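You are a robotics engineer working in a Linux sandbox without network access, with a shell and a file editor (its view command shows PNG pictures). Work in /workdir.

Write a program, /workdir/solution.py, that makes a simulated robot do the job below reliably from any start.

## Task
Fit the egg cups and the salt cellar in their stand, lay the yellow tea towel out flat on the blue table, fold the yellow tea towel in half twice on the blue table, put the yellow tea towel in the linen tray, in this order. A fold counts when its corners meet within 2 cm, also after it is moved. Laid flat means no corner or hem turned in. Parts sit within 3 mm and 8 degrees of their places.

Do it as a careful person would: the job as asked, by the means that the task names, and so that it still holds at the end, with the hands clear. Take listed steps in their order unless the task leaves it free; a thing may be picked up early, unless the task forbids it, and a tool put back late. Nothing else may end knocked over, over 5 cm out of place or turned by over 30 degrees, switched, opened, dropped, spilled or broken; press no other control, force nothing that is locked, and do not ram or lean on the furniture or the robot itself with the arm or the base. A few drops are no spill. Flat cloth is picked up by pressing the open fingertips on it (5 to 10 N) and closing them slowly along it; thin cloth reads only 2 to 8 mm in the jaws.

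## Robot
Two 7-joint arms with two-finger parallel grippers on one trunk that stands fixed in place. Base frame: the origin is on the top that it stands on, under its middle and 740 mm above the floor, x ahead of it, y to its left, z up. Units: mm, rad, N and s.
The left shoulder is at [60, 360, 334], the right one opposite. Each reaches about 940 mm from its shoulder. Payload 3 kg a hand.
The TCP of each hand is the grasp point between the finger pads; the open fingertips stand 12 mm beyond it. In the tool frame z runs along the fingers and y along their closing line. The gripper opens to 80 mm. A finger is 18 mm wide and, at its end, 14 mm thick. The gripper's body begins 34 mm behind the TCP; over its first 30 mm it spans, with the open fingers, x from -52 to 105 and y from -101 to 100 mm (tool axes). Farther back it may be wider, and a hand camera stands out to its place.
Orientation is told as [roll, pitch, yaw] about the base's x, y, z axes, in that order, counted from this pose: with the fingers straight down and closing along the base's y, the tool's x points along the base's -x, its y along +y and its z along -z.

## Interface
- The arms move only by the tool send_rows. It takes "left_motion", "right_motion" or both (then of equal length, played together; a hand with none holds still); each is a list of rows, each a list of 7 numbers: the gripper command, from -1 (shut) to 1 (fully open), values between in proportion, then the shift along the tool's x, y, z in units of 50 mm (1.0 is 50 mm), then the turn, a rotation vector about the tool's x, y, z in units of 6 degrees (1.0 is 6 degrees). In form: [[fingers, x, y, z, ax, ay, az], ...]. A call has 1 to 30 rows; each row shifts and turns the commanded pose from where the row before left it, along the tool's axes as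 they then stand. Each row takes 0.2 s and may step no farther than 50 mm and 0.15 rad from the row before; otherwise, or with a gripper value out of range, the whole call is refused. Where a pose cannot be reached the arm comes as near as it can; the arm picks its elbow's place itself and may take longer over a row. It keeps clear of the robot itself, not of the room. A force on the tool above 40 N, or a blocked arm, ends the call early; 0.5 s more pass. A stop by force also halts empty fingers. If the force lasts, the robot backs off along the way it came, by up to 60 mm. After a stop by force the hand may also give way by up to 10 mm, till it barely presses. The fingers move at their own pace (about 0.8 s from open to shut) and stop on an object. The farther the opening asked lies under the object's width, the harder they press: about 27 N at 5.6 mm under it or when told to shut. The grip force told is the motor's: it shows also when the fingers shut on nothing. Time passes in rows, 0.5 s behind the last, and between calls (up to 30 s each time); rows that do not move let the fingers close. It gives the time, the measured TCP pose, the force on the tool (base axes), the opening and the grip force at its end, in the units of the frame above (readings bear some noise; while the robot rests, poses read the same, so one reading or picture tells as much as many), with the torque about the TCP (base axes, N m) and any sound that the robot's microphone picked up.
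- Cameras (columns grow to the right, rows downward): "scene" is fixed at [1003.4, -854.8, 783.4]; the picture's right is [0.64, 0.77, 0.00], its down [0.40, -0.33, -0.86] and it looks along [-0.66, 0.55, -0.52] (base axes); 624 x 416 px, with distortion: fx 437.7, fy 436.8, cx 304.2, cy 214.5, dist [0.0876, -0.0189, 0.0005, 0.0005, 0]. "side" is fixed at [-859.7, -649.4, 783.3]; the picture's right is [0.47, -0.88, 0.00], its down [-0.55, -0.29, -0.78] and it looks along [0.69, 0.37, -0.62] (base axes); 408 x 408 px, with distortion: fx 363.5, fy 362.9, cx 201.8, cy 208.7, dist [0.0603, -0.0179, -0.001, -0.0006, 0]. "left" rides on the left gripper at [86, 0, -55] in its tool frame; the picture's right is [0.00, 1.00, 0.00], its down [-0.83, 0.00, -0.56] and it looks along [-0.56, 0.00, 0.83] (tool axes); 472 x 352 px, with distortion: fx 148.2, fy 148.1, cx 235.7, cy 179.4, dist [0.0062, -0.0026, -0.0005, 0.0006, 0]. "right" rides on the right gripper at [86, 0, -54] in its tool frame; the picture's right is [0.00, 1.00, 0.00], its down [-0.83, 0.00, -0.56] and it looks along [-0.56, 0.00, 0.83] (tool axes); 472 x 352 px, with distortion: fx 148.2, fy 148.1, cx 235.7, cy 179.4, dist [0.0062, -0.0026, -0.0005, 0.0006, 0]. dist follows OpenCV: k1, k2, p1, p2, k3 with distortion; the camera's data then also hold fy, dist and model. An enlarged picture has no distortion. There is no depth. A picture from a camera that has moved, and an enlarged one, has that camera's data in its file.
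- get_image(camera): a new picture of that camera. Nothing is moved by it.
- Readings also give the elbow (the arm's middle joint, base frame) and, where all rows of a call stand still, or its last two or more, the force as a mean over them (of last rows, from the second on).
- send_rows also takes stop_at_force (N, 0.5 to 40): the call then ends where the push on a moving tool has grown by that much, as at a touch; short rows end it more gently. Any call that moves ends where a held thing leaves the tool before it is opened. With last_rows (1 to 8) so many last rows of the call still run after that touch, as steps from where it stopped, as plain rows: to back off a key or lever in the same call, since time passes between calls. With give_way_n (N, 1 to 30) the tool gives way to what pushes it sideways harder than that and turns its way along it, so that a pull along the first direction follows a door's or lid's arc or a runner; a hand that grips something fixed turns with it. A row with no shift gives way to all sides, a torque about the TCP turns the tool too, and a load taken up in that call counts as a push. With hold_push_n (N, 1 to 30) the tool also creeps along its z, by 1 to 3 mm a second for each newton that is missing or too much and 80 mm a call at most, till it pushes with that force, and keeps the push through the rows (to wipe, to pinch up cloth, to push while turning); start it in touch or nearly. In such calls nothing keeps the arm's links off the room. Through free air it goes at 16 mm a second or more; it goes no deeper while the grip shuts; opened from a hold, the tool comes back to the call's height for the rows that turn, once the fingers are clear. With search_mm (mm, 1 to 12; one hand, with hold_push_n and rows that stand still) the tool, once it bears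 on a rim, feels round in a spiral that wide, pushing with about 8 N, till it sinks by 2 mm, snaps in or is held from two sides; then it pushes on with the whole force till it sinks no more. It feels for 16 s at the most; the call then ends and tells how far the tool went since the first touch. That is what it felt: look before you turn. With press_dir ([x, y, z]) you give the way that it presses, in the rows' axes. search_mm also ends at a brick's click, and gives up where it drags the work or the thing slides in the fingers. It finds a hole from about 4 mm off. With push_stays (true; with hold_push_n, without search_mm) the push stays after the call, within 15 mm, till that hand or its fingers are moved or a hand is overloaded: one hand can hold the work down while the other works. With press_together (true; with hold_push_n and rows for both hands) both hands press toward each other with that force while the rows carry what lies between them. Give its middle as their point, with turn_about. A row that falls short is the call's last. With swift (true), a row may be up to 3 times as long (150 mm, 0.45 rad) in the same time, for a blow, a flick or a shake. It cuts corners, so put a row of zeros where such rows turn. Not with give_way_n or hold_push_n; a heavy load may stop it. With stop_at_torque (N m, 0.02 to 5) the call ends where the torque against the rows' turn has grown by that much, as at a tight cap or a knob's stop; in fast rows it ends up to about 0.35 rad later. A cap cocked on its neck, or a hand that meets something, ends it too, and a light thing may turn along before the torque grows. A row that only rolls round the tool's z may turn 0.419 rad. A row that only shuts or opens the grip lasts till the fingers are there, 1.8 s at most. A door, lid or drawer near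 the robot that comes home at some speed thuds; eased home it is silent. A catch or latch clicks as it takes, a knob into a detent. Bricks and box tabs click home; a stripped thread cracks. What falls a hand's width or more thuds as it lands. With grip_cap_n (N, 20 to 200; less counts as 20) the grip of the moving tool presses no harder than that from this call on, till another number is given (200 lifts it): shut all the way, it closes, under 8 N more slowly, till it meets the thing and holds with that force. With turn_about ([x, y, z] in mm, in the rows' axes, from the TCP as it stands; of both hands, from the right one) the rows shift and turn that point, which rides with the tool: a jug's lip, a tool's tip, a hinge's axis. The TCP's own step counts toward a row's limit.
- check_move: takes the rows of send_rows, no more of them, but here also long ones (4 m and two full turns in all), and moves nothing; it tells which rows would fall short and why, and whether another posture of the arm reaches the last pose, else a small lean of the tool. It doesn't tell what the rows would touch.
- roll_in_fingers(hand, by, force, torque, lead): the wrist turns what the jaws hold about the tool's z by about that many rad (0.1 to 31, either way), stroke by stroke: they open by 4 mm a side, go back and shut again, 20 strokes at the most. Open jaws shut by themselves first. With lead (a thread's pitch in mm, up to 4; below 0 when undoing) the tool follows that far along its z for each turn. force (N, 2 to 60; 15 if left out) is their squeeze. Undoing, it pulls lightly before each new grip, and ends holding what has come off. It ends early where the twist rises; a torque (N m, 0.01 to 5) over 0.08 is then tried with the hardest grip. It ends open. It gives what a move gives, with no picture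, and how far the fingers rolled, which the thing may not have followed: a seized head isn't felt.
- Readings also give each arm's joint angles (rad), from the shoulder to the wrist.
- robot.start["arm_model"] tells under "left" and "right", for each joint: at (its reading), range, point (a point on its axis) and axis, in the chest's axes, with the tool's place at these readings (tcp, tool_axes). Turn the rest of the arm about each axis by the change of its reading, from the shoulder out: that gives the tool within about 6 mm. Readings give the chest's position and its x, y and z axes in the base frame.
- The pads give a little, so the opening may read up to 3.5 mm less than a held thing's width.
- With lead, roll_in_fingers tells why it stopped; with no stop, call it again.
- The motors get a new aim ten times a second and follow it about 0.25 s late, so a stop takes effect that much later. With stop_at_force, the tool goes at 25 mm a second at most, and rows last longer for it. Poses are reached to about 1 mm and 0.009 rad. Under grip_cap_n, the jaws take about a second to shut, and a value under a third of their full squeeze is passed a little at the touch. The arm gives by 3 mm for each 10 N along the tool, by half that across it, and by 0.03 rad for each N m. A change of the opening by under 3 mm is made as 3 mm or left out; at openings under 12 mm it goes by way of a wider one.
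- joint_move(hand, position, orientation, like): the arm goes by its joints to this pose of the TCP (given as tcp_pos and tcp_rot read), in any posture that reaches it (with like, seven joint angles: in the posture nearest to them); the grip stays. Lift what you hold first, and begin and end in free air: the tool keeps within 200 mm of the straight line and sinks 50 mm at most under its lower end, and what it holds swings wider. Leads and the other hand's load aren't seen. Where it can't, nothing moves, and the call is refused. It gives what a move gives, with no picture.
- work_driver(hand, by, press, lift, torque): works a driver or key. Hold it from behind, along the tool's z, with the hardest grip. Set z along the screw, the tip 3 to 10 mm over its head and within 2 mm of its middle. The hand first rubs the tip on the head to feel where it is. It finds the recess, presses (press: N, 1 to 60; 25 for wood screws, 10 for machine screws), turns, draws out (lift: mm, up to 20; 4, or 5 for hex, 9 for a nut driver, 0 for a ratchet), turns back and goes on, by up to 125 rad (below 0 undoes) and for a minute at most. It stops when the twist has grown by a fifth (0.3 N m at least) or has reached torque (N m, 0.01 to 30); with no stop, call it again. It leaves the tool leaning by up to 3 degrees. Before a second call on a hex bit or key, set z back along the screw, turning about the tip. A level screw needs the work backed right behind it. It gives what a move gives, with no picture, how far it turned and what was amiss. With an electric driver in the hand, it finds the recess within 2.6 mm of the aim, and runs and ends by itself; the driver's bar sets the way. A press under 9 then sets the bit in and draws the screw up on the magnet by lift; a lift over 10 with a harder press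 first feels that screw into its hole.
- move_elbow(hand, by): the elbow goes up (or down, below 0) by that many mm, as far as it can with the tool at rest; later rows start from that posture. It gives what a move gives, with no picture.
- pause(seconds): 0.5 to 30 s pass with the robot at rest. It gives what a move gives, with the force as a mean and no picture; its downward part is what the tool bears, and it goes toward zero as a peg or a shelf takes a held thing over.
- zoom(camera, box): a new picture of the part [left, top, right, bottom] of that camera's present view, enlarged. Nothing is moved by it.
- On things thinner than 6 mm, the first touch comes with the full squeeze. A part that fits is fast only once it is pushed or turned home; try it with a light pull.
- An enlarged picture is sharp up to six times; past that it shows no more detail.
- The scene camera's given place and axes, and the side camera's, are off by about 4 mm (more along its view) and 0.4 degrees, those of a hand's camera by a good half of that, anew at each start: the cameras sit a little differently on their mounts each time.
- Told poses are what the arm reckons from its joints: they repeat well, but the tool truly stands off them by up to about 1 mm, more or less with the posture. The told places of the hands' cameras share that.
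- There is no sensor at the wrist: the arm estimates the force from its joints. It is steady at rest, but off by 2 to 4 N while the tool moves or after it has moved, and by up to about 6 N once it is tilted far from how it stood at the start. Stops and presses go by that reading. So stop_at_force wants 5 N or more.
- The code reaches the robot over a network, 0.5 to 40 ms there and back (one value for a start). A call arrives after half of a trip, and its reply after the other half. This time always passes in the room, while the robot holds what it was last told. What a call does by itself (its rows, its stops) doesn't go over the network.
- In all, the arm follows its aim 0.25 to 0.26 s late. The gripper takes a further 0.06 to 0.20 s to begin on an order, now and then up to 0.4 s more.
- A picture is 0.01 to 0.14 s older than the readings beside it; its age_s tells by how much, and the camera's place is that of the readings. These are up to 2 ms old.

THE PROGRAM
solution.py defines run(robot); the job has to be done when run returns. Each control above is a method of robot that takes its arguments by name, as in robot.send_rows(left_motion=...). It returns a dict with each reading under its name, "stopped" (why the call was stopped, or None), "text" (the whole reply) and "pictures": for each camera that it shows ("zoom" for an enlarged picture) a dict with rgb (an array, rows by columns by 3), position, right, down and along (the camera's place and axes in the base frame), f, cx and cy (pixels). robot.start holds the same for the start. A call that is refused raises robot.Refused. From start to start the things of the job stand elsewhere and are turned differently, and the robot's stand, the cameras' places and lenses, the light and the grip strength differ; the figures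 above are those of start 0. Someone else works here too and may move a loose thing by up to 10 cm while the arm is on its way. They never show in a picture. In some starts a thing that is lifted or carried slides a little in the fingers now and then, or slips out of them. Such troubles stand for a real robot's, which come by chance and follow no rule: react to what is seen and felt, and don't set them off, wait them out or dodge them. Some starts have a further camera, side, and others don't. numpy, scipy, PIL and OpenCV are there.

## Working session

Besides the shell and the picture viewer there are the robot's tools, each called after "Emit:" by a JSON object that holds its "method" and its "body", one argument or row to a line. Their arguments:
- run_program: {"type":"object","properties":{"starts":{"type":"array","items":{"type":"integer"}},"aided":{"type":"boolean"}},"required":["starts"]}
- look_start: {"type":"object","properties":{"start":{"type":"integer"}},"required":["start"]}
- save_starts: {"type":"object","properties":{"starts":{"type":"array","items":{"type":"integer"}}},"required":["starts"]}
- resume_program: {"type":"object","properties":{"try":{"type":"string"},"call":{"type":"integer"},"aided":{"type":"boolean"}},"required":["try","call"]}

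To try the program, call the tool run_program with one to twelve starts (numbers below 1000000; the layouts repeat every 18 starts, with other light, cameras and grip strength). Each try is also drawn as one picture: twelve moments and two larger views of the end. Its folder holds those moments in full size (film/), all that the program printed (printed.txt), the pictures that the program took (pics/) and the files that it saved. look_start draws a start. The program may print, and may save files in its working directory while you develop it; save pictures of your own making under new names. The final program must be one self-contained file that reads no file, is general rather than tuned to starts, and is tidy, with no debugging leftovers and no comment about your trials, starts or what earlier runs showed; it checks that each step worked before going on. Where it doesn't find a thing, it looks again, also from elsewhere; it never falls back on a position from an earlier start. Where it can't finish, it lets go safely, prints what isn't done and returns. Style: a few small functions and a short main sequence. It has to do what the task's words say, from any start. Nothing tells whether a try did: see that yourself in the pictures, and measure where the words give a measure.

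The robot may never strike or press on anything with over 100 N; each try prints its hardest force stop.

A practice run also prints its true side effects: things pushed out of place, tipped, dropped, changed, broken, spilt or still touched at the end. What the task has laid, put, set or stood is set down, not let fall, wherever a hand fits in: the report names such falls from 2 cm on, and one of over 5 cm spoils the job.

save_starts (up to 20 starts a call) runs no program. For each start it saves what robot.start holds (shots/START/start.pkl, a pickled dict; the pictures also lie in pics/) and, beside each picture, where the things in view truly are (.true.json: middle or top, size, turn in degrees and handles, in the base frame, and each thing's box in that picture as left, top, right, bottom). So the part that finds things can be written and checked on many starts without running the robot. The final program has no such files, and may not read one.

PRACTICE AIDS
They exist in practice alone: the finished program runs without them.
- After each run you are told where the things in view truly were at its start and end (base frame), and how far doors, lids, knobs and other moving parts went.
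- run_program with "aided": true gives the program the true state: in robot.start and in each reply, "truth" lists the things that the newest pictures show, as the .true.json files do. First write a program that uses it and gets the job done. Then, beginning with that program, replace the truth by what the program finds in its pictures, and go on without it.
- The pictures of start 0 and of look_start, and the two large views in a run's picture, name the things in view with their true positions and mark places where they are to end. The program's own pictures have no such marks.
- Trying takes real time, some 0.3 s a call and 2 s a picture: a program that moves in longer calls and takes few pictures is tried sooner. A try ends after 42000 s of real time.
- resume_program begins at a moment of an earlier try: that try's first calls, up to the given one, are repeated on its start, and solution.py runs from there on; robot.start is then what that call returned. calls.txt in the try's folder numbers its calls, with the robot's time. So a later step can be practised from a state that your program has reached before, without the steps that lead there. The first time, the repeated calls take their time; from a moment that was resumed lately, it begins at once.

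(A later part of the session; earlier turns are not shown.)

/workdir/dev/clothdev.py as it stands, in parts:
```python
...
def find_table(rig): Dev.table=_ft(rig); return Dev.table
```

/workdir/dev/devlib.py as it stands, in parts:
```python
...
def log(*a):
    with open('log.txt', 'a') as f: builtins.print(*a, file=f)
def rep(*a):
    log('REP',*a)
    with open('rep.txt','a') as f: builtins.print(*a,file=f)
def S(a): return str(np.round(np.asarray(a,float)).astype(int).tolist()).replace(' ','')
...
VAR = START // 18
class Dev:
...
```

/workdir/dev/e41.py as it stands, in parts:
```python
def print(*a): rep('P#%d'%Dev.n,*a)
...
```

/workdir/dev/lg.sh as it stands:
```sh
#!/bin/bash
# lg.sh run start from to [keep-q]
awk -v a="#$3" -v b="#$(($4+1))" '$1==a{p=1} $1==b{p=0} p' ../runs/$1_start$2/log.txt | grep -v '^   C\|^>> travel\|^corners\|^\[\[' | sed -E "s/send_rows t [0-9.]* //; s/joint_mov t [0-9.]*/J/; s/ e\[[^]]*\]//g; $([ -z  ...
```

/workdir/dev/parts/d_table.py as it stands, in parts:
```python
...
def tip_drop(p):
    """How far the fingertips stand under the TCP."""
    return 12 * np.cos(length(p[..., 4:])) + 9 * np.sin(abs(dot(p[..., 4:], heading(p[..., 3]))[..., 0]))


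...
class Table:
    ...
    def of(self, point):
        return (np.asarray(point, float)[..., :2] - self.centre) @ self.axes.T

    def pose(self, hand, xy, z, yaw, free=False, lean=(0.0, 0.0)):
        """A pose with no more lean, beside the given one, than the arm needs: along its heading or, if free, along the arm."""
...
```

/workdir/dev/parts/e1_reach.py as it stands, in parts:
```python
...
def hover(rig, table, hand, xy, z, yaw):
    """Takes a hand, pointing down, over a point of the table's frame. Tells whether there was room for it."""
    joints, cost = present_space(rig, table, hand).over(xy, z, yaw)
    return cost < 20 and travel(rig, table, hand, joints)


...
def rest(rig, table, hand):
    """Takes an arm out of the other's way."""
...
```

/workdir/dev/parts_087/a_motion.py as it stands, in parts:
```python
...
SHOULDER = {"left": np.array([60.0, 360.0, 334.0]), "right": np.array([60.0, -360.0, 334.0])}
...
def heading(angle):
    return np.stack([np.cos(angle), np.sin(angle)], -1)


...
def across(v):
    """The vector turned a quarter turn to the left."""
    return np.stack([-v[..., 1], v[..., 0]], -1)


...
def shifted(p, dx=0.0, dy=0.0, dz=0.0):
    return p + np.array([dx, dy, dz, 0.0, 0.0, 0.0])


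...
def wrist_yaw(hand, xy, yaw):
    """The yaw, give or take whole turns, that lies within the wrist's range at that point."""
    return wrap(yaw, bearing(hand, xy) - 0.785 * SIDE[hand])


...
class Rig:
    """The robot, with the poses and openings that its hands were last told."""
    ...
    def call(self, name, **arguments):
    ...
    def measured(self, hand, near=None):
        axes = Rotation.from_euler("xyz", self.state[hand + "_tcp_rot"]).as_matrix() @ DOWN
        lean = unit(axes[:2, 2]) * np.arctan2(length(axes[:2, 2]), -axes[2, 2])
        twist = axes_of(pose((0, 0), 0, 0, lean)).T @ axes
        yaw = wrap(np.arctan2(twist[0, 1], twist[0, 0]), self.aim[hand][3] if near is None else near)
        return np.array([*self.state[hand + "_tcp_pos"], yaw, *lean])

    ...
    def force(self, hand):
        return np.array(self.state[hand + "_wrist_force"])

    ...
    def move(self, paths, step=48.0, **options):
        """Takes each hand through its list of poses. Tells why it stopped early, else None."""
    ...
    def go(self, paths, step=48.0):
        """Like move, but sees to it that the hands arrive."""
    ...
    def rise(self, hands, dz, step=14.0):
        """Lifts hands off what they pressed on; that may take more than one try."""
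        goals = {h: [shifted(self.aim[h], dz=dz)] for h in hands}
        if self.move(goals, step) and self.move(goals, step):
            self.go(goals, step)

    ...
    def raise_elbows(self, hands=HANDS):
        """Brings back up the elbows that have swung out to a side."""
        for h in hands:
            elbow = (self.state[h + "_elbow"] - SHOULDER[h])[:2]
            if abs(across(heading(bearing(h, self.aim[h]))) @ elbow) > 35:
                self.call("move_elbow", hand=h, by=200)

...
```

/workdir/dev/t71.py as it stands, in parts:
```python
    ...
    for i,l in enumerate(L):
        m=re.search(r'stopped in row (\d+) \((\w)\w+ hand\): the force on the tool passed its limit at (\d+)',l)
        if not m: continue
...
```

```bash
cd /workdir/dev; sed -n 296,396p parts/f2_towel.py; grep -n "def pose" -A22 parts/d_table.py; grep -n "def tip_drop" -A8 parts/*.py
```

```text
def carry_over(rig, table):
    """Lifts the towel clear of everything, and draws it over the front edge. Tells whether it came off its heap."""
    hand = "right"
    out, radius = heading(bearing(hand, rig.aim[hand])), length(rig.aim[hand][:2] - SHOULDER[hand][:2])
    lift(rig, table, [hand], 200)
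    rig.go({hand: [pose(SHOULDER[hand][:2] + out * r, z, rig.aim[hand][3], out * lean)
                   for r, z, lean in ((max(340, radius - 60), 480, 0.1), (400, 740, 0.5))]})
    if not rig.holds(hand):
        return False
    rig.raise_elbows([hand])
    swing(rig, hand, table.pose(hand, (FRONT + 45, -70), 700, 1.2, True), 440, 750)
    rig.go({hand: [table.pose(hand, xy, z, 1.2, z > 100) for xy, z in
                   (((FRONT + 55, 120), 450), ((FRONT + 50, 150), 330), ((60, 50), 300), ((25, 40), 130))]}, step=42.0)
    check_hold(rig, [hand])
    return True


def stretch_diagonal(rig, table, slack_span):
    """Lifts the towel by the two ends that the hands hold, and tells how far apart these are."""
    lift(rig, table, HANDS, 120)
    follow(rig, [table.pair(np.array([190.0, MIDDLE]), slack_span, 370)])
    rig.raise_elbows()
    return stretch(rig, table, 580)


def lay_flaps(rig, table, span):
    """Lays the towel down as it hangs between two ends, drawing it in over the front edge to spread its flaps."""
    lay(rig, table, span - 12, [(FRONT + 45, 370), (FRONT + 45, 175), (FRONT - 15, 150), (120, 75), (65, 60)], MIDDLE - 10)
    rig.raise_elbows()


def find_tail(rig, table):
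    """The end of the towel that trails from the left hand, or None if it hangs too short for the right one."""
    with contextlib.suppress(Trouble):
        tail = survey(rig, table, ["right"], 235.0)
        if tail.points[:, 1].min() < 215:
            return tail
    return None


def hold_corners(rig, table, patch, way):
    """Gets opposite corners into the hands and lays the towel down from them. Hanging, its lowest point is a corner."""
    for attempt in range(5):
        if patch.farthest(way, 22.0)[1] < -20:
            rest(rig, table, "right")
        else:
            rig.go({"right": [table.pose("right", (230, -260), 330, np.pi / 2, True)]})
        take_tip(rig, table, "left", way, 0.0, patch)
        lift(rig, table, ["left"], 150)
        rig.go({"left": [table.pose("left", xy, z, -1.0, True) for xy, z in (((200, 60), 480), ((230, -40), 670))]})
        rig.raise_elbows(["left"])
        rig.go({"left": [table.pose("left", xy, z, -1.0, True) for xy, z in (((235, -50), 610), ((130, 350), 340))]}, 40.0)
        check_hold(rig, ["left"])
        tail = find_tail(rig, table)
        if tail is None:
            rest(rig, table, "right")
            rig.go({"left": [table.pose("left", xy, z, -1.0, True) for xy, z in (((200, -40), 340), ((200, 230), 110))]}, 40.0)
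            let_go(rig, table, ["left"])
            patch, way = survey(rig, table), (0.25, -1.0)
            continue
        take_tip(rig, table, "right", (0.25, -1.0), 235.0, tail)
        span = stretch_diagonal(rig, table, 320)
        lay_flaps(rig, table, span)
        if span > 550:
            return
        let_go(rig, table)
        patch, way = survey(rig, table), (1.0, 0.3 - 0.6 * (attempt % 2))
    raise Trouble("two corners of the towel cannot be got")


def upper_flap(rig, table):
    """The hand on whose side the upper of the two flaps lies: its checks run on where the two overlap."""
    patch = towel_in(fixed_views(rig, square(table.at((220, MIDDLE)), 230, 0)), table)
    tips = {h: patch.farthest(FLAP_WAYS[h], 22.0) for h in HANDS}
    overlap = patch.checks((tips["left"] + tips["right"]) / 2 - [130, 0])
    return min(HANDS, key=lambda h: abs(patch.checks(tips[h] - [48, -14 * SIDE[h]]) - overlap))


def lay_out_by_flap(rig, table, hand):
    """One hand gives up its end of the diagonal for the flap on its side. The two then hold a long edge."""
    let_go(rig, table, [hand])
    take_tip(rig, table, hand, FLAP_WAYS[hand], MIDDLE, toward=table.of(rig.aim[OTHER[hand]]))
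    check_hold(rig)
    lay_out(rig, table)


def lay_out(rig, table):
    """Lets the towel hang from the long hem between the hands, and draws it out till that is over the front edge."""
    lift(rig, table, HANDS, 90)
    for z in (230, 390)[int(hold(rig, table)[0][0] > 190):]:
        follow(rig, [table.pair(np.array([200.0, MIDDLE]), min(hold(rig, table)[1], 430), z)])
        straighten(rig, table)
    span = stretch(rig, table, 496) - 14
    if span < 375:
        raise Trouble("the hands do not hold the long edge of the towel")
    lay(rig, table, span, [(0, 390), (-20, 355), (30, 318), (180, 195), (330, 72), (FRONT + 25, 32)])
    rig.grip(HANDS, 30.0)
    rig.rise(HANDS, 30)


54:    def pose(self, hand, xy, z, yaw, free=False, lean=(0.0, 0.0)):
55-        """A pose with no more lean, beside the given one, than the arm needs: along its heading or, if free, along the arm."""
56-        xy = self.at(xy)
57-        yaw = wrist_yaw(hand, xy, yaw + self.angle)
58-        leans = np.arange(-0.62 - min(z, 200) / 500, 0.36 + min(z, 400) / 450, 0.02).round(2)
59-        leans = np.r_[0.0, leans]
60-        poses = np.tile(pose(xy, z, yaw), (len(leans), 1))
61-        poses[:, 4:] = leans[:, None] * heading(bearing(hand, xy) if free else yaw) + np.asarray(lean) @ self.axes
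62-        crowding = np.maximum(0, 8 - gap(hand_balls(poses[:, :3], axes_of(poses)), self.obstacles))
63-        return poses[np.argmin(strain(hand, poses) + 3 * crowding + 10 * abs(leans))]
64-
65-    def pair(self, centre, span, z, turn=0.0):
66-        """Poses of the hands face to face: side by side, or after a quarter turn with the left one nearer."""
67-        way = heading(np.pi / 2 + turn) * span / 2
68-        poses = {h: self.pose(h, centre + SIDE[h] * way, z, turn - SIDE[h] * np.pi / 2, z > 100 or centre[0] > 300) for h in HANDS}
69-        return {h: p if span > 260 or p[4:].any() else np.r_[p[:4], 0.08 * heading(p[3])] for h, p in poses.items()}
70-
71-
72-def find_table(rig):
73-    """The table, on which both arms stand, and the tray on it."""
74-    views = [View(picture, rig.state, name if name in HANDS else None) for name, picture in rig.robot.start["pictures"].items()]
75-    centre, angle, _ = TABLE.find(views, lambda grid, angle: np.minimum(
76-        *[inside(SHOULDER[h][:2], grid, angle, TABLE_HALF) for h in HANDS]) > 20)
parts/d_table.py:12:def tip_drop(p):
parts/d_table.py-13-    """How far the fingertips stand under the TCP."""
parts/d_table.py-14-    return 12 * np.cos(length(p[..., 4:])) + 9 * np.sin(abs(dot(p[..., 4:], heading(p[..., 3]))[..., 0]))
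parts/d_table.py-15-
parts/d_table.py-16-
parts/d_table.py-17-def strain(hand, poses):
parts/d_table.py-18-    """By how much poses leave the arm too folded, too stretched, or with its elbow far behind the shoulder."""
parts/d_table.py-19-    along = axes_of(poses)[..., 2]
parts/d_table.py-20-    flange = poses[..., :3] - HAND * along - SHOULDER[hand]
```

```bash
cd /workdir/dev; for p in "205 257 261" "212 433 440" "216 569 573" "226 535 540" "227 421 426" "231 387 391" "204 352 358"; do set -- $p; echo == $1; awk -v a="#$2" -v b="#$(($3+1))" '$1==a{p=1} $1==b{p=0} p' ../runs/088_start$1/log.txt | grep '^#' | sed -E "s/send_rows t //; s/ e\[[^]]*\]//g; s/ q\[[^]]*\]//g; s/stopped in//; s/the force on the tool passed its limit at//" | cut -c1-190; done
```

```text
== 205
#257 385.0 l [31.3 97.6 14.7 0.7 0.0 0.0] F[0,-1,0] w58.0/0.0 r [353.3 102.0 14.4 180.5 -0.0 0.1] F[0,-3,1] w58.0/0.1 
#258 386.3 l [31.4 97.4 13.9 0.7 0.1 0.0] F[0,0,3] w58.0/0.1 r [353.3 102.0 14.1 180.5 -0.0 0.1] F[0,-3,3] w58.0/0.1 
#259 387.9 l [31.5 97.6 13.9 0.7 0.0 0.0] F[-1,1,3] w58.0/0.0 r [353.3 102.0 14.2 180.5 -0.0 0.1] F[-1,-2,2] w58.0/0.1  row 3 (left hand):  47 N (the readings
#260 401.5 l [31.5 97.8 14.1 0.7 0.0 0.0] F[0,0,0] w2.8/6.5 r [352.9 102.2 14.2 180.5 0.0 0.0] F[0,-2,3] w2.5/5.5 
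#261 402.2 l [31.5 97.5 16.7 0.7 0.0 0.0] F[0,0,-1] w2.8/6.2 r [352.8 101.9 15.9 180.5 0.0 0.0] F[-1,-2,0] w2.5/5.6 
== 212
#433 696.1 l [25.3 100.2 14.3 -0.2 0.0 0.3] F[0,0,4] w58.0/0.0 r [357.1 99.7 13.7 179.9 0.0 0.0] F[0,0,1] w58.0/0.0 
#434 697.4 l [25.4 100.3 14.1 -0.2 0.0 0.2] F[-1,1,6] w58.0/0.1 r [357.1 99.7 13.5 179.9 0.0 0.0] F[0,0,3] w58.0/0.1 
#435 698.5 l [25.0 100.4 14.6 -0.3 0.0 0.1] F[-1,0,4] w58.0/0.1 r [357.1 99.8 13.5 179.9 0.0 0.0] F[-1,0,4] w58.0/0.1 
#436 699.1 l [25.0 100.2 14.6 -0.3 0.0 0.0] F[-1,0,2] w58.0/0.1 r [357.2 99.8 13.6 179.9 -0.0 -0.1] F[0,1,2] w58.0/0.0  row 1 (left hand):  59 N (the readings
#437 700.6 l [25.3 100.4 14.1 -0.3 0.1 -0.0] F[-1,2,6] w56.5/0.0 r [357.1 99.8 13.5 179.9 -0.0 -0.1] F[0,0,3] w58.0/0.0 
#438 704.2 l [25.3 100.8 14.9 -0.3 0.0 0.1] F[-2,0,0] w11.9/0.0 r [357.1 100.0 13.7 179.9 0.0 0.0] F[1,1,2] w12.2/0.0  row 6 (left hand):  52 N (the readings
#439 705.1 l [25.5 100.6 13.9 -0.3 -0.1 0.1] F[-1,-1,6] w11.9/0.0 r [357.0 100.2 13.5 179.9 0.0 0.0] F[0,1,3] w12.2/0.1 
#440 712.0 l [25.7 100.3 13.9 -0.3 0.0 0.1] F[0,-2,5] w3.2/3.6 r [357.2 100.3 13.5 179.9 0.0 0.0] F[0,1,3] w2.5/30.4 
== 216
#569 1164.0 l [23.6 117.5 14.3 -0.1 0.1 0.2] F[1,1,2] w58.0/0.1 r [352.6 116.0 15.8 180.0 0.1 0.3] F[2,0,0] w58.0/0.0 
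#570 1165.1 l [23.6 117.5 14.4 -0.1 0.1 0.1] F[1,1,2] w58.0/0.0 r [352.7 116.0 14.9 180.0 0.1 0.2] F[2,0,1] w58.0/0.0 
#571 1166.0 l [24.0 117.5 14.0 -0.1 0.1 -0.0] F[0,0,5] w58.0/0.1 r [352.8 116.1 14.7 180.0 0.1 0.2] F[1,0,0] w58.0/0.1  row 2 (left hand):  51 N (the readings
#572 1174.3 l [24.0 117.6 14.3 -0.1 0.2 -0.0] F[1,-1,0] w2.9/4.5 r [352.6 115.9 14.9 180.1 0.1 0.2] F[1,0,0] w0.0/26.9 
#573 1175.1 l [23.5 117.5 16.9 -0.1 0.2 -0.0] F[1,-1,-1] w2.9/4.2 r [352.4 115.9 17.5 180.1 0.1 0.2] F[1,0,-1] w0.0/27.4 
== 226
#535 878.1 l [25.3 120.0 15.7 -0.4 0.1 0.1] F[-2,-1,0] w58.0/0.2 r [353.6 116.4 14.4 179.9 0.2 -0.0] F[0,-1,1] w58.0/0.1 
#536 879.4 l [25.2 120.2 14.1 -0.6 0.1 0.1] F[-2,0,3] w58.0/0.1 r [353.7 116.8 14.2 179.9 0.2 -0.0] F[-2,-2,6] w58.0/0.1 
#537 880.7 l [25.2 120.5 13.8 -0.4 0.1 0.1] F[-2,0,5] w58.0/0.3 r [353.6 116.9 14.1 179.9 0.2 -0.0] F[-2,-3,7] w58.0/0.1 
#538 881.4 l [25.4 120.6 14.0 -0.5 0.0 0.1] F[-2,-1,5] w58.0/0.1 r [353.6 117.0 14.4 179.9 0.2 -0.0] F[-1,0,2] w58.0/0.0  row 1 (left hand):  55 N (the readings
#539 890.7 l [25.6 120.3 14.3 -0.4 0.1 0.1] F[-1,0,2] w2.9/5.8 r [353.6 117.2 14.6 179.9 0.2 0.1] F[0,1,1] w2.9/7.9 
#540 891.5 l [25.6 120.0 16.5 -0.4 0.1 -0.0] F[-2,1,0] w2.9/6.5 r [353.6 117.0 16.7 179.9 0.2 0.1] F[-1,0,0] w2.9/8.3 
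== 227
#421 715.6 l [28.1 112.0 14.2 -0.7 0.0 0.0] F[0,0,5] w58.1/0.2 r [353.8 107.7 14.1 179.2 -0.1 -0.1] F[-1,-3,3] w58.1/0.0 
#422 716.9 l [28.0 112.1 14.1 -0.7 0.0 0.1] F[0,0,4] w58.1/0.0 r [354.0 107.9 14.0 179.2 -0.1 0.0] F[-1,-3,4] w58.1/0.1 
#423 718.2 l [28.0 112.0 13.6 -0.7 0.0 0.0] F[0,7,28] w42.2/0.2 r [354.3 108.1 14.3 179.2 0.0 0.0] F[-1,-2,2] w42.2/0.5  row 2 (left hand):  57 N (the readings
#424 718.8 l [28.0 111.9 14.6 -0.7 0.0 0.0] F[0,-1,1] w42.2/0.0 r [354.2 108.0 14.3 179.2 0.0 0.0] F[-1,-2,2] w42.2/0.4  row 1 (left hand):  44 N (the readings
#425 727.1 l [27.9 112.1 14.6 -0.7 0.0 0.0] F[-1,-1,0] w2.6/22.9 r [354.3 107.8 14.4 179.2 0.0 0.0] F[-1,-2,2] w2.6/23.0 
#426 727.8 l [27.7 111.9 16.7 -0.7 0.0 0.0] F[-1,-1,-1] w2.6/23.6 r [353.8 107.4 17.0 179.2 0.0 0.0] F[0,-1,1] w2.6/23.3 
== 231
#387 588.3 l [19.7 106.3 14.0 0.8 0.1 -0.1] F[1,1,6] w57.3/0.5 r [345.9 111.4 14.0 180.9 -0.1 0.1] F[0,3,3] w58.1/0.0 
#388 589.2 l [19.7 106.3 14.1 0.8 0.1 -0.1] F[1,1,4] w57.3/0.0 r [345.9 111.7 14.0 180.9 -0.1 0.1] F[-1,2,6] w58.1/0.0 
#389 590.7 l [19.7 106.5 14.2 0.8 0.0 -0.1] F[0,1,2] w57.3/0.1 r [345.9 111.7 14.3 180.9 -0.1 0.1] F[1,2,0] w58.1/0.0  row 3 (left hand):  46 N (the readings
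#390 599.7 l [19.8 106.6 14.1 0.8 0.1 0.0] F[0,-1,1] w2.7/11.0 r [346.2 111.9 14.5 180.8 -0.1 0.1] F[1,1,-2] w2.3/31.3 
#391 600.5 l [19.8 106.5 16.3 0.8 0.0 0.0] F[0,-1,-2] w2.7/11.5 r [346.0 111.7 16.7 180.8 -0.1 0.1] F[1,0,-2] w2.3/30.7 
== 204
#352 517.0 l [28.8 71.5 53.7 0.2 -0.2 0.2] F[0,2,-2] w2.4/43.0 r [356.9 72.4 53.9 180.3 0.2 0.1] F[1,-1,1] w2.4/42.7 
#353 518.8 l [26.9 70.9 299.4 0.3 0.1 0.2] F[1,2,0] w2.4/42.8 r [356.4 73.4 300.2 180.3 0.2 0.1] F[2,-1,2] w2.4/43.5 
#354 move_elbo t 520.2 l [27.1 70.9 299.2 0.3 0.1 0.2] F[2,2,0] w2.4/43.0 
#355 523.7 l [430.2 192.0 299.2 -90.1 0.2 -0.1] F[-1,1,-2] w2.4/43.4 r [430.5 -138.8 300.7 90.0 0.1 0.1] F[1,0,-1] w2.4/42.5 
#356 528.3 l [122.0 161.0 22.0 -82.6 0.3 0.2] F[1,0,1] w2.4/42.6 r [166.0 -167.3 22.2 97.5 0.2 -0.1] F[1,0,4] w2.4/42.4 
#357 529.4 l [121.9 161.0 21.9 -82.6 0.3 0.2] F[1,0,0] w24.4/0.1 r [165.9 -167.3 22.2 97.5 0.2 -0.1] F[1,0,3] w24.4/0.0 
#358 530.7 l [86.2 156.5 35.3 -82.6 0.3 0.2] F[1,0,-1] w24.4/0.0 r [130.4 -172.3 35.0 97.5 0.3 -0.1] F[2,0,2] w24.4/0.1 
```

```bash
cd /workdir/dev; ls | tr '\n' ' ' | cut -c1-2500; echo; grep -l hold_push -r . 2>/dev/null | head -30 | xargs ls -la --time-style=+%d.%H:%M | awk '{print $6,$7}'; ls -d --time-style=+%d.%H:%M -l ../runs/0[0-9]0_* | awk '{print $6,$7}' | sort -u -k2,2.12 | head -20; cat trace.py | head -80
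```

```text
build.sh cat.py clothdev.py cupdev.py cv.py devlib.py e1.py e10.py e11.py e12.py e13.py e14.py e15.py e16.py e17.py e18.py e19.py e2.py e20.py e21.py e22.py e23.py e24.py e25.py e26.py e27.py e28.py e29.py e3.py e30.py e31.py e32.py e33.py e34.py e35.py e36.py e37.py e38.py e39.py e4.py e40.py e41.py e42.py e43.py e45.py e46.py e47.py e48.py e49.py e5.py e50.py e6.py e7.py e8.py e9.py ed1.py ed70.py ed71.py ed86.py fallen.py flatset.py iron.py k.py lay.py ld.py lg.sh lib0.py m1.py m_scene0.png m_scene1.png m_scene2.png m_side0.png m_side1.png mock.py mon.sh mont.py o.png o.py p1.py p2.py p3.py p4.py p5.py p_common.py parts parts_029 parts_046 parts_051 parts_057 parts_065 parts_069 parts_070 parts_077 parts_085 parts_087 parts_old1 pat.py place.py resume.py rp.sh show.sh sub.py sv.sh sweep.py sweep2.py t1.py t10.py t11.py t12.py t13.py t14.py t16.py t17.py t18.py t19.py t2.py t20.py t21.py t22.py t23.py t24.py t25.py t26.py t27.py t28.py t29.py t3.py t30.py t31.py t32.py t33.py t34.py t35.py t36.py t37.py t38.py t39.py t4.py t40.py t41.py t42.py t43.py t44.py t47.py t48.py t49.py t5.py t50.py t51.py t52.py t53.py t54.py t55.py t56.py t57.py t58.py t59.py t6.py t60.py t61.py t62.py t63.py t64.py t65.py t66.py t67.py t7.py t70.py t71.py t72.py t73.py t74.py t75.py t76.py t77.py t78.py t79.py t8.py t9.py t9b.py t_col.py t_h.py t_ik.py t_o.py t_v.py tr.py trace.py tv.py util.py v.png v2.png var.txt x_common.py y_common.py z_common.py 

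01.14:28 ./e1.py
01.16:29 ./e11.py
01.17:04 ./e12.py
01.19:25 ./e17.py
01.20:17 ./e20.py
01.20:33 ./e21.py
01.20:59 ./e22.py
01.21:47 ./e25.py
01.22:51 ./e26.py
02.01:41 ./e28.py
02.02:26 ./e29.py
01.15:13 ./e3.py
01.16:12 ./e9.py
02.02:44 ./parts_029/e3_fit.py
02.02:44 ./parts_029/f2_towel.py
02.04:05 ./parts_046/e3_fit.py
02.04:05 ./parts_046/f2_towel.py
01.21:47 ./parts_old1/e3_fit.py
01.21:47 ./parts_old1/f_towel.py
01.19:39 ./y_common.py
03.11:39 ../runs/010_start2
03.11:39 ../runs/020_start48
03.11:39 ../runs/030_start115
03.11:40 ../runs/040_start115
03.11:40 ../runs/050_start115
03.11:41 ../runs/060_start115
03.11:41 ../runs/070_start115
03.11:42 ../runs/080_start200
_c2=Rig.call
def traced(self,name,**k):
    r=_c2(self,name,**k)
    if getattr(Dev,'trace',0) and name=='send_rows': log('   C',S(tc()))
    return r
Rig.call=traced
```

```bash
cd /workdir/dev; grep -n hold_push parts_046/*.py parts_029/f2_towel.py | cut -c1-220; cat devlib.py | head -90; for r in $(seq -w 020 060); do for d in ../runs/${r}_*; do [ -f $d/log.txt ] && n=$(grep -c "passed its limit" $d/log.txt) && echo -n "$r:$n($(grep -o 'limit at [0-9]*' $d/log.txt | awk '{print $3}' | sort -n | tail -1)) "; done; done 2>/dev/null
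```

```text
parts_046/e3_fit.py:188:        rig.move({hand: [rig.aim[hand]] * 3 + [shifted(rig.aim[hand], *(shift * way * k)) for k in np.linspace(0.1, 1, 10)]}, hold_push_n=7.0)
parts_046/f2_towel.py:138:        if not rig.jaws(dict.fromkeys(poses, widths), drift, hold_push_n=force):
parts_046/f2_towel.py:313:    rig.move({h: [shifted(p, *way * by) for by in (0, 0, 0, 0, -14, 18)] for h, p in rig.aim.items()}, step=7.0, hold_push_n=4.0)
parts_029/f2_towel.py:108:        if not rig.jaws(dict.fromkeys(poses, widths), drift, hold_push_n=force):

# ======================= development only
import os, time, builtins, traceback, pickle
np.set_printoptions(precision=1, suppress=True, linewidth=200, formatter={'float': lambda v: '%.1f' % v, 'int': lambda v: '%d' % v})
def log(*a):
    with open('log.txt', 'a') as f: builtins.print(*a, file=f)
def rep(*a):
    log('REP',*a)
    with open('rep.txt','a') as f: builtins.print(*a,file=f)
def S(a): return str(np.round(np.asarray(a,float)).astype(int).tolist()).replace(' ','')
try: START = int(os.getcwd().split('start')[-1])
except Exception: START = 0
VAR = START // 18
class Dev:
    truth = {}; n = 0; t0 = time.time(); k = 0; tag = ''; table = None; cams = {}
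def note_truth(r):
    for name in {t['name'] for t in r.get('truth') or []}:
        Dev.truth[name] = [t for t in r['truth'] if t['name'] == name]
_call = Rig.call
def dev_call(self, name, **k):
    t = time.time(); r = _call(self, name, **k); note_truth(r); Dev.n += 1
    if name == 'check_move':
        if 'short' in r['text']: log('#%d' % Dev.n, 'check', r['text'][:260].replace('\n', ' | '))
    elif name in ('zoom','get_image'):
        p=next(iter(r['pictures'].values())) if name=='get_image' else r['pictures']['zoom']; Dev.k+=1; f='s%02d_%s_%s'%(Dev.k,Dev.tag,k['camera'][0])
        cv2.imwrite(f+'.png',np.ascontiguousarray(p['rgb'][:,:,::-1])); log('#%d'%Dev.n,f)
        pickle.dump(({a:b for a,b in p.items() if a!='rgb'},{a:b for a,b in self.state.items() if a not in('pictures','truth')},dict(Dev.truth)),open(f+'.pkl','wb'))
    elif 'left_tcp_pos' in r:
        hs = [h for h in HANDS if h + '_motion' in k or k.get('hand') == h] or list(HANDS); T=Dev.table
        def P(h):
            m=self.measured(h); return np.r_[T.of(m),m[2],np.degrees(m[3]-T.angle),np.degrees(m[4:]@T.axes.T)] if T else np.r_[m[:3],np.degrees(m[3:])]
        log('#%d' % Dev.n, name[:9], 't', r['t'], *['%s %s F%s w%s/%s q%s e%s' % (h[0], P(h), S(r[h + '_wrist_force']), r[h + '_width'], r[h + '_grip_force'], str([round(float(v), 2) for v in r[h + '_joint angles']]).replace(' ', ''), S(r[h + '_elbow'])) for h in hs],
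            (r['stopped'] or '')[:90], *[(a, r[a]) for a in r if name!='move_elbow' and any(w in a for w in('reach','short','sound','heard'))])
        if r['stopped'] and 'its limit' in r['stopped']: rep('!%s #%d'%(r['stopped'].split(' at ')[1][:5],Dev.n),Dev.tag)
    return r
Rig.call = dev_call
def snap(rig, tag, xy=(190,100), z=0, r=380, cam='scene'):
    old=Dev.tag; Dev.tag=tag
    if cam not in Dev.cams: Dev.cams[cam] = rig.robot.start['pictures'].get(cam) or rig.call('get_image', camera=cam)['pictures'][cam]
    p = Dev.cams[cam]; d = np.r_[Dev.table.at(xy),z] - p['position']; z = d @ p['along']; u = p['f'] * (d @ p['right']) / z + p['cx']; v = p['f'] * (d @ p['down']) / z + p['cy']; w = p['f'] * r / z
    H, W = p['rgb'].shape[:2]; w=min(w,W/2); u=np.clip(u,w,W-w); v=np.clip(v,w*H/W,H-w*H/W)
    rig.call('zoom', camera=cam, box=[float(u - w), float(v - w * H / W), float(u + w), float(v + w * H / W)]); Dev.tag=old
def guarded(f):
    def run(robot):
        note_truth(robot.start)
        try: f(robot)
        except Exception as e:
            log(traceback.format_exc()); rep('EXC #%d'%Dev.n, repr(e)[:150], [x.name for x in traceback.extract_tb(e.__traceback__)][2:])
        log('REAL', int(time.time() - Dev.t0))
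    return run
def true_table():
    t=Dev.truth['blue table'][0]; Dev.table=Table(t['top'][:2],wrap(np.radians(t['yaw'])+np.pi/2)); return Dev.table
def tw(): return Dev.truth['yellow tea towel'][0]
def tc(): c=np.array(tw()['own_corners']); return np.c_[Dev.table.of(c),c[:,2]]
def tell(tag,*more):
    if 'yellow tea towel' not in Dev.truth: return rep(tag,*more)
    c=tc(); rep(tag,'#%d'%Dev.n,tw()['lies_open'],'top',int(tw()['top_z']),S([length(c[i]-c[i-1]) for i in range(4)]),*more); log('corners',S(c))
def gaps(): c=tc(); return S([length(c[i]-c[j]) for i,j in((0,3),(1,2),(0,1),(2,3),(0,2),(1,3))])
def watch(name,after=None):
    f=globals()[name]
    def g(*a,**k):
        old=Dev.tag; Dev.tag=name if name not in('survey','towel_on_table','pinch','stretch') else old; log('>>',name)
        try: r=f(*a,**k)
        finally: Dev.tag=old
        if after: after(r,*a,**k)
        return r
    globals()[name]=g
021:1(57) 022:1(50) 023:1(49) 024:3(40) 024:4(49) 024:3(89) 024:3(67) 024:5(72) 024:3(88) 024:3(66) 025:8(70) 028:1(40) 029:7(60) 029:2(53) 029:4(52) 029:1(52) 029:3(45) 029:2(49) 029:2(40) 034:3(54) 036:1(48) 037:4(52) 038:1(58) 039:2(60) 040:2(60) 043:1(49) 046:1(40) 046:15(68) 046:2(74) 046:3(54) 046:10(55) 046:4(73) 046:4(67) 047:1(50) 049:4(49) 051:2(56) 051:13(71) 051:7(62) 051:4(74) 052:2(67) 053:2(64) 054:1(52) 056:1(48) 057:3(58) 057:3(60) 057:5(62) 057:3(56) 057:1(54) 057:2(58) 057:16(80) 057:8(72) 057:2(53) 057:10(54) 057:3(57) 057:11(62) 058:4(53) 060:1(49) 
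```

```bash
cd /workdir/dev; cat build.sh; cat parts/g_main.py; cat e41.py; cat > e51.py <<'EOF'
def trial(rig,table,name,r,depth,lean=0.0,side=0.0,elbow=0,opening=0.0,**opt):
    h='left'; b=-0.95; xy=SHOULDER[h][:2]+r*heading(b)
    p=pose(xy,15,wrist_yaw(h,xy,b),lean*heading(b)+side*across(heading(b))); p[2]=tip_drop(p)+3+14*abs(side)
    rig.opening[h]=opening
    rig.go({h:[shifted(p,dz=60)]}); rig.raise_elbows([h])
    if elbow: rig.call('move_elbow',hand=h,by=elbow)
    rig.go({h:[shifted(p,dz=8)]},step=20.0)
    rig.move({h:[shifted(p,dz=-8)]},step=0.6,stop_at_force=5.0)
    z0=rig.measured(h)[2]; rig.aim[h]=rig.measured(h); out=[]
    base=rig.aim[h].copy()
    for i in range(4):
        g=shifted(base,dz=-depth)
        why=rig.move({h:[g]+[shifted(g,dx=0.01*k) for k in range(10)]},step=0.6,**opt)
        out.append('%.1f/%d%s'%(rig.measured(h)[2]-z0,rig.force(h)[2],'!'+why.split(' at ')[1][:3]+'r'+why.split('row ')[1][:2] if why and 'limit' in why else '?' if why else ''))
    rep(name,'r',r,'d',depth,'L',lean,side,'e',S(rig.state[h+'_elbow']),'z0 %.1f'%z0,*out)
    rig.rise([h],40)
@guarded
def run(robot):
    rig=Rig(robot); table=find_table(rig); Dev.table=table
    rest(rig,table,'right')
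    hover(rig,table,'left',table.of(SHOULDER['left'][:2]+380*heading(-0.95)),150,-0.95)
    L=[[('a',550,2.3),('b',380,2.3),('c',310,2.3),('d',230,2.3,-0.35),('e',230,1.0,-0.35),('f',310,1.0)],
       [('g',380,2.3,0.2),('h',380,2.3,-0.35),('i',310,4.0),('j',310,2.3,0,0.3),('k',310,2.3,0,0,-100),('l',230,2.3,-0.35,0,-100)]][VAR%2]
    for a in L:
        try: trial(rig,table,*a)
        except Trouble as e: rep(a[0],e)
EOF
./build.sh e51.py
```

```text
#!/bin/bash
cd /workdir/dev; cat parts/*.py devlib.py "$@" > ../solution.py; (cd /tmp; python3 -c "import runpy; runpy.run_path('/workdir/solution.py'); print('loads')"); date


# ---------------------------------------------------------------- the job

ROUNDS = 14


def find_towel(rig, table, attempt):
    """The towel on the blue table, fetched there if need be, and the way in which to look for a corner of it."""
    try:
        patch = survey(rig, table)
        if patch.area > 12000:
            folded = min(patch.misfit(TWICE_FOLDED), patch.misfit(ONCE_FOLDED)) < 30
            return patch, (1.0, 1.0) if folded else heading(2.4 * attempt - 1.6)
    except Trouble:
        pass
    rest(rig, table, "left")
    fetch_towel(rig, table)
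    return survey(rig, table), (1.0, 0.25)


def drop_towel(rig, table):
    """Puts down what the hands hold of the towel, in the middle of the table, and lifts them."""
    held = [h for h in HANDS if rig.holds(h)]
    for h in set(HANDS) - set(held):
        with contextlib.suppress(Trouble):
            rig.grip([h], 40.0)
            rig.rise([h], max(0.0, 160 - rig.aim[h][2]), 24.0)
            if held:
                rest(rig, table, h)
    if held:
        with contextlib.suppress(Trouble):
            lift(rig, table, held, 300)
            for x, z in ((200.0, 330), (90.0, 120)):
                pair = table.pair(np.array([x, MIDDLE]), min(hold(rig, table)[1], 300) if len(held) > 1 else 0, z)
                rig.go({h: [pair[h]] for h in held}, 36.0)
        with contextlib.suppress(Trouble):
            let_go(rig, table, held)
        rig.grip(held, 40.0)


def put_towel_away(rig, table):
    """Lays the towel out, folds it twice and puts it in the tray; if anything goes wrong, it begins again."""
    for attempt in range(ROUNDS):
        try:
            if attempt:
                empty_tray(rig, table)
            slide_tray(rig, table, TRAY_ASIDE)
            patch = fold_once(rig, table, flatten(rig, table, *find_towel(rig, table, attempt)))
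            draw_to_edge(rig, table, fold_again(rig, table, patch))
            load_tray(rig, table)
            return check_folds(check_tray(rig, table))
        except (Trouble, ValueError, IndexError) as trouble:
            print("Beginning again with the towel, because", trouble)
            drop_towel(rig, table)
    raise Trouble("the towel is not folded and in the tray")


def run(robot):
    rig = Rig(robot)
    table = find_table(rig)
    try:
        fill_stand(rig, table)
        see_tray(rig, table)
        home = np.r_[table.tray]
        try:
            put_towel_away(rig, table)
        finally:
            slide_tray(rig, table, (160.0, 280.0, home[2]), home)
        check_tray(rig, table)
    except Trouble as trouble:
        print("The job is not done:", trouble)
        drop_towel(rig, table)
def print(*a): rep('P#%d'%Dev.n,*a)
_fs=fill_stand
def fill_stand(rig,T):
    try: _fs(rig,T)
    except Trouble as e: rep('PARTS FAILED'); T.stand=true_stand(); rest(rig,T,'left')
SURVEYS=7
def stack(): c=tc(); c=c[np.argsort(c[:,2])]; return 'G%d x%s y%s z%s'%(max(eval(gaps())),S(c[:,0]-c[0,0]),S(c[:,1]-c[0,1]),S(c[:,2]))
_fo2=fold_once
def fold_once(rig,T,p):
    Dev.trace=1
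    try: return _fo2(rig,T,p)
    except Trouble: Dev.trace=0; raise
_fa2=fold_again
def fold_again(rig,T,p):
    try: p=_fa2(rig,T,p)
    except Trouble: Dev.trace=0; raise
    finally: rep('F2',stack())
    return p
watch('draw_to_edge'); watch('twice_folded',lambda r,*a: Dev.tag=='load_tray' and rep('DR',stack(),S(r.corners[[0,3]])))
watch('load_tray',lambda *a: (setattr(Dev,'trace',0),rep('LD',stack())))
class Enough(BaseException): pass
_c3=Rig.call
def capped(self,name,**k):
    if Dev.n>=CAP: rep('CAP'); raise KeyError('cap')
    return _c3(self,name,**k)
Rig.call=capped; CAP=800
loads
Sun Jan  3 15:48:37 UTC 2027
```

Emit:
{"method": "run_program", "body": {
  "aided": true,
  "starts": [204,222]
}}

```text
start 204: the program ran to its end; ended at 129 s after 53 calls; force stops 0; side effects: none; picture: runs/089_start204/film.png
truly, at the start (base frame, mm): egg cup stand middle [473.0, -443.0, 8.0], turned -95.0 degrees; banded egg cup middle [390.0, -297.0, 26.0], turned 51.0 degrees; banded egg cup middle [322.0, -505.0, 26.0], turned -175.0 degrees; banded egg cup middle [446.0, -578.0, 26.0], turned 89.0 degrees; banded egg cup middle [167.0, -597.0, 26.0], turned -41.0 degrees; blue salt cellar middle [492.0, -142.0, 35.0], turned -86.0 degrees; yellow tea towel middle [169.0, -1029.0, 22.0], its own corners [[261.0, -906.0, 1.0], [230.0, -1006.0, 1.0], [123.0, -1018.0, 36.0], [277.0, -1143.0, 8.0]], 22% lying open; blue table top [210.0, -100.0, 0.0], turned -90.0 degrees; linen tray inside top [351.0, 340.0, 5.0], turned -83.0 degrees
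truly, at the end (base frame, mm): egg cup stand middle [473.0, -443.0, 8.0], turned -95.0 degrees; banded egg cup middle [390.0, -297.0, 26.0], turned 51.0 degrees; banded egg cup middle [322.0, -505.0, 26.0], turned -175.0 degrees; banded egg cup middle [446.0, -578.0, 26.0], turned 89.0 degrees; banded egg cup middle [167.0, -597.0, 26.0], turned -41.0 degrees; blue salt cellar middle [492.0, -142.0, 35.0], turned -86.0 degrees; yellow tea towel middle [169.0, -1029.0, 22.0], its own corners [[261.0, -906.0, 1.0], [230.0, -1006.0, 1.0], [123.0, -1018.0, 36.0], [277.0, -1143.0, 8.0]], 22% lying open; blue table top [210.0, -100.0, 0.0], turned -90.0 degrees; linen tray inside top [351.0, 340.0, 5.0], turned -83.0 degrees; linen tray middle [351.0, 340.0, 15.0], turned 97.0 degrees

start 222: the program ran to its end; ended at 120 s after 50 calls; force stops 2, the hardest at 40 N; side effects: none; picture: runs/089_start222/film.png
truly, at the start (base frame, mm): egg cup stand middle [473.0, -443.0, 8.0], turned -95.0 degrees; banded egg cup middle [390.0, -297.0, 26.0], turned 51.0 degrees; banded egg cup middle [322.0, -505.0, 26.0], turned -175.0 degrees; banded egg cup middle [446.0, -578.0, 26.0], turned 89.0 degrees; banded egg cup middle [167.0, -597.0, 26.0], turned -41.0 degrees; blue salt cellar middle [492.0, -142.0, 35.0], turned -86.0 degrees; yellow tea towel middle [169.0, -1029.0, 22.0], its own corners [[261.0, -906.0, 1.0], [230.0, -1006.0, 1.0], [123.0, -1018.0, 36.0], [277.0, -1143.0, 8.0]], 22% lying open; blue table top [210.0, -100.0, 0.0], turned -90.0 degrees; linen tray inside top [351.0, 340.0, 5.0], turned -83.0 degrees
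truly, at the end (base frame, mm): egg cup stand middle [473.0, -443.0, 8.0], turned -95.0 degrees; banded egg cup middle [390.0, -297.0, 26.0], turned 51.0 degrees; banded egg cup middle [322.0, -505.0, 26.0], turned -175.0 degrees; banded egg cup middle [446.0, -578.0, 26.0], turned 89.0 degrees; banded egg cup middle [167.0, -597.0, 26.0], turned -41.0 degrees; blue salt cellar middle [492.0, -142.0, 35.0], turned -86.0 degrees; yellow tea towel middle [169.0, -1029.0, 22.0], its own corners [[261.0, -906.0, 1.0], [230.0, -1006.0, 1.0], [123.0, -1018.0, 36.0], [277.0, -1143.0, 8.0]], 22% lying open; blue table top [210.0, -100.0, 0.0], turned -90.0 degrees; linen tray inside top [351.0, 340.0, 5.0], turned -83.0 degrees; linen tray middle [351.0, 340.0, 15.0], turned 97.0 degrees
```

```bash
cat /workdir/runs/089_*/rep.txt
```

```text
g r 380 d 2.3 L 0.2 0.0 e [179,194,589] z0 13.7 0.0/5 0.0/5 0.0/5 0.0/5
h r 380 d 2.3 L -0.35 0.0 e [183,205,594] z0 14.2 0.0/6 0.0/6 0.0/6 0.0/6
i r 310 d 4.0 L 0.0 0.0 e [164,218,609] z0 12.1 0.0/14 0.0/14 0.0/14 0.0/14
j r 310 d 2.3 L 0 0.3 e [122,197,610] z0 15.7 0.0/7 0.0/7 0.0/7 0.0/8
k r 310 d 2.3 L 0 0 e [-17,147,569] z0 12.4 -0.1/9 -0.1/8 -0.1/9 -0.1/9
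l r 230 d 2.3 L -0.35 0 e [-135,156,497] z0 14.6 0.0/8 0.0/8 0.0/8 0.0/8
a r 550 d 2.3 L 0.0 0.0 e [212,165,548] z0 12.6 0.0/7 0.0/7 0.0/7 0.0/7
b r 380 d 2.3 L 0.0 0.0 e [176,209,599] z0 12.4 0.0/7 0.0/8 0.0/8 0.0/8
!40 N  #21 
c r 310 d 2.3 L 0.0 0.0 e [165,219,609] z0 12.4 -0.1/7 -0.1/7 -0.1/7 -0.1/7
d r 230 d 2.3 L -0.35 0.0 e [160,251,625] z0 14.7 0.0/9 0.0/9 0.0/9 0.0/9
!40 N  #37 
e r 230 d 1.0 L -0.35 0.0 e [162,253,625] z0 15.0 -0.3/6 -0.3/6 -0.3/6 -0.3/6
f r 310 d 1.0 L 0.0 0.0 e [169,221,609] z0 12.5 0.0/3 0.0/3 0.0/3 0.0/3
```

```bash
cd /workdir/dev; cat t71.py; cat > t80.py <<'EOF'
import sys,glob,re,numpy as np,collections
A=(2,4,6,8,11,13,16,17);B=(0,5,7,15)
feet={'A':{'r':(-150,-260),'l':(-150,460)},'B':{'r':(187,-512),'l':(-322,-3)},'C':{'r':(237,-562),'l':(-272,-53)}}
ev=[]
for run in sys.argv[1:]:
  for d in sorted(glob.glob('../runs/%s_*'%run)):
    s=int(d.split('start')[1]); st='A' if s%18 in A else 'B' if s%18 in B else 'C'
    tag=''; cur={'l':None,'r':None}
    for ln in open(d+'/log.txt'):
        if ln.startswith('>> '):
            t=ln.split()[1]
            if t in('pinch_tip','pinch_corners','stroke','pinch_middle','fetch_towel','take_right_edge','draw_to_edge','fold_again','load_tray','ease_stand','seat_part','take_part'): tag=t
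        if not ln.startswith('#') or 'send_rows' not in ln: continue
        for m in re.finditer(r' ([lr]) \[([^]]*)\] F\[([^]]*)\] w([\d.]+)',ln):
            h=m[1]; p=np.array(m[2].split(),float); F=eval('['+m[3]+']')
            if p[2]<19 and tag not in('seat_part','take_part','ease_stand'):
                if cur[h] is None:
                    v=p[:2]-feet[st][h]
                    cur[h]=dict(s=s,st=st,tag=tag,h=h,r=np.hypot(*v),xy=p[:2],rel=(p[3]-np.degrees(np.arctan2(v[1],v[0]))+180)%360-180,lean=np.hypot(*p[4:]),n=0,w=float(m[4])); ev.append(cur[h])
                if 'its limit' in ln and ('(left' in ln)==(h=='l'): cur[h]['n']+=1
            elif p[2]>30: cur[h]=None
for tag in sorted({e['tag'] for e in ev}):
    print(tag.ljust(16),end='')
    for lo,hi in((0,260),(260,320),(320,370),(370,420),(420,480),(480,560),(560,900)):
        E=[e for e in ev if e['tag']==tag and lo<=e['r']<hi]
        print(('%d/%d'%(sum(e['n']>0 for e in E),len(E))).rjust(8),end='')
    print()
for e in ev:
    if e['tag']=='pinch_tip' and e['r']<420: print(e['h'],int(e['r']),int(e['rel']),e['n'],end=' | ')
EOF
python3 t80.py 087 088
```

```text
import sys,re,glob
for f in sorted(sum([glob.glob('/workdir/runs/%s_start*/log.txt'%r) for r in sys.argv[1:]],[])):
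    L=[l for l in open(f) if l[0]=='#' or l.startswith('REP !')]; calls={l.split()[0].rstrip(':.'):l for l in open(f.replace('log','calls'))}
    for i,l in enumerate(L):
        m=re.search(r'stopped in row (\d+) \((\w)\w+ hand\): the force on the tool passed its limit at (\d+)',l)
        if not m: continue
        def st(l):
            k=re.search(r' %s \[(.*?)\] F\[(.*?)\] w(\S+)/'%m[2],l)
            if not k: return None
            return [float(v) for v in k[1].split()],eval(k[2]),float(k[3])
        j=i-1
        while not st(L[j]): j-=1
        a,b=st(L[j]),st(l); again='+' if 'its limit' in L[j] else ''
        print(f.split('/')[3][-3:],l.split()[0],L[i+1].split()[-1][-7:],m[2],m[3]+'N r'+m[1],'xy%d,%d'%tuple(a[0][:2]),'z%.1f'%a[0][2],'L%d'%max(abs(a[0][4]),abs(a[0][5])),'F%d'%a[1][2],'w%d>%d'%(a[2],b[2]),again)
draw_to_edge         0/0     0/0     0/0     0/0     0/0     0/2    0/14
fetch_towel          0/0     3/9     1/4     0/0     0/0     0/6     0/3
pinch_corners      20/35     4/9     1/1    3/30    0/77    0/66    0/72
pinch_middle         0/0     0/1   13/15     7/7     0/3     0/0    0/27
pinch_tip           2/12     0/0     0/0     2/6    0/40    0/64   0/114
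stroke              4/15   20/46     0/2     5/9    0/15    0/22     0/8
take_right_edge      0/0     0/0     0/0     0/4    0/24    0/22    0/38
r 388 69 0 | l 173 -55 1 | r 188 47 0 | l 397 -57 2 | l 204 -56 0 | r 194 57 0 | l 172 -50 0 | l 202 -55 0 | r 177 52 0 | r 414 75 0 | l 169 -53 2 | r 186 47 0 | l 210 -54 0 | l 198 -58 0 | r 206 55 0 | r 410 -28 0 | r 378 63 2 | r 398 32 0 | 
```

```bash
cd /workdir/dev; cat resume.py; cat e50.py | head -30; ./lg.sh 088 220 276 283 "" 160; grep -n "def true_stand" -A4 *.py | head -8
```

```text
def variant():
    try:
        f='/workdir/dev/var.txt'; v=open(f).read().split('\n'); open(f,'w').write('\n'.join(v[1:])); rep('VAR',v[0]); return eval('dict(%s)'%v[0])
    except Exception as e: rep('novar',repr(e)); return {}
def resumed(robot):
    rig=Rig(robot); L=START%18
    T=Dev.table=Table((210,-100),0) if L in(2,4,6,8,11,13,16,17) else Table((290,134),-np.pi/4) if L in(0,5,7,15) else Table((290,205),-np.pi/4)
    P=robot.start.setdefault('pictures',{})
    for c in('scene','left','right'):
        if c not in P: P[c]=rig.call('get_image',camera=c)['pictures'][c]
    r=true_tray(T) if 'linen tray inside' in Dev.truth else TRAY_ASIDE; T.tray=(r[:2],r[2]); T.stand=true_stand(); rig.opening={h:0. if rig.state[h+'_grip_force']>5 else rig.width(h) for h in HANDS}
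    return rig,T
def ident():
    C=tc(); return C[ORDER]
def show(n,C,hang=False,turned_=True):
    M=C.mean(0); D=C-M
    if hang: rep(n,'len',S(-D[:,1]),'wid',S(-D[:,2]),'out',S(D[:,0]),'z%d'%M[2])
    else: rep(n,'G%d'%max(eval(gaps())),'len',S(-D[:,1] if turned_ else D[:,0]),'wid',S(D[:,0] if turned_ else D[:,1]),'z',S(C[:,2]),'at',S(M[:2]))
watch('take_right_edge',lambda r,rig,*a: rep('grips',rig.width('left'),rig.width('right')))
def load2(rig,table,dy=0.,lw=(0.22,0.32,0.5),la=(0.2,0.29,0.45),top=225,slack=5,inset=22.,ll=-0.2,ys=(0,.4,1),prof=None,fin=None):
    take_right_edge(rig, table, twice_folded(rig, table), 3, inset)
    (centre, span, turn), (middle, angle) = hold(rig, table), table.tray
    aside = 114 - span / 2
    def pair(xy, z, turn):
        way = heading(np.pi / 2 + turn); f=lambda v: np.interp(z,(35,90,top),v)
        return {"left": table.pose("left", xy + way * (span - slack) / 2, z, turn - np.pi / 2, True, ll * way),
                "right": table.pose("right", xy - way * (span - slack) / 2, z, turn+dy*f(ys), True, f(lw)*way+f(la)*across(way))}
    follow(rig, [pair(centre + (-20, 70), top, turn)], 30.0)
    hang_over_edge(rig, pair, centre + (-20, 70), turn, top, middle[1] + aside); show('HG',ident(),True)
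    follow(rig, [pair((x, middle[1] + aside), z, 0.0) for x, z in prof or ((FRONT + 55, 93), (FRONT - 10, 75), (270, 55), (190, 60))], 28.0); show('DG',ident())
    follow(rig, [pair(middle + turned((aside, inward), angle), z, angle - np.pi / 2)
                 for inward, z in fin or ((-145, 75), (-80, 85), (10, 70), (49, 48), (62, 34))], 20.0)
    check_hold(rig)
    rig.jaws({"left": [30.0], "right": [56.0]})
    rig.rise(HANDS, 36)
    rig.shift(HANDS, *70 * table.axes[0], 80)
@guarded
def run(robot):
    global ORDER
    V=variant(); rig,T=resumed(robot); ORDER={193:[2,1,0,3]}.get(START) or list(np.argsort(tc()[:,2])); show('DR',ident(),turned_=False)
    load2(rig,T,**V); show('LD',ident()); rest(rig,T,'right'); see_tray(rig,T); c=tc().mean(0); look(rig,'left',square(T.at(c[:2]+[-35,35]),75,10))
#276 l [27 345 130 -90 -0.1 40] F[-1,1,-1] w40.0/0.1 r [30 -130 129 89 0.2 -38] F[0,-1,-3] w40.0/0.0 
REP in
>> survey
#277 J l [189 314 300 -90 -0.0 -0.1] F[0,2,-1] w40.0/0.0 
#278 J r [189 -115 300 90 -0.3 -0.1] F[0,-1,-2] w40.0/0.1 
#279 l [189 314 299 -90 0.0 0.0] F[0,2,-1] w40.0/0.0 r [190 -114 299 90 0.3 0.3] F[-1,-1,0] w40.0/0.1 
#280 s45_flatten_l
#281 s46_flatten_r
REP F#281 z[1,1,6,4] off[4,2,2,3] tip[2,5,2,3] m5 FLAT
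>> check_cameras
#282 s47_check_cameras_l
#283 s48_check_cameras_r
cupdev.py:2:def true_stand(): t=Dev.truth['egg cup stand'][0]; return np.array(t['centre'][:2]),np.radians(t['yaw'])
cupdev.py-3-def perr(kind,xy): P=truth_of(kind)[:,:2]; return (nearest(P,xy)-xy)
cupdev.py-4-def F1(a): return str(np.round(np.asarray(a,float),1).tolist()).replace(' ','')
cupdev.py-5-def w_sp(st,rig,T,*a):
cupdev.py-6-    rep('survey #%d t%d'%(Dev.n,rig.state['t']),st.whole,'stand',S(st.stand[0]-true_stand()[0]),'seated',len(st.seated),*['%s%d'%(('c' if p.kind is CUP else 's')+'L'*(p.lie is not None),length(perr(p.kind,p.xy))) for p in st.loose+st.fallen])
```

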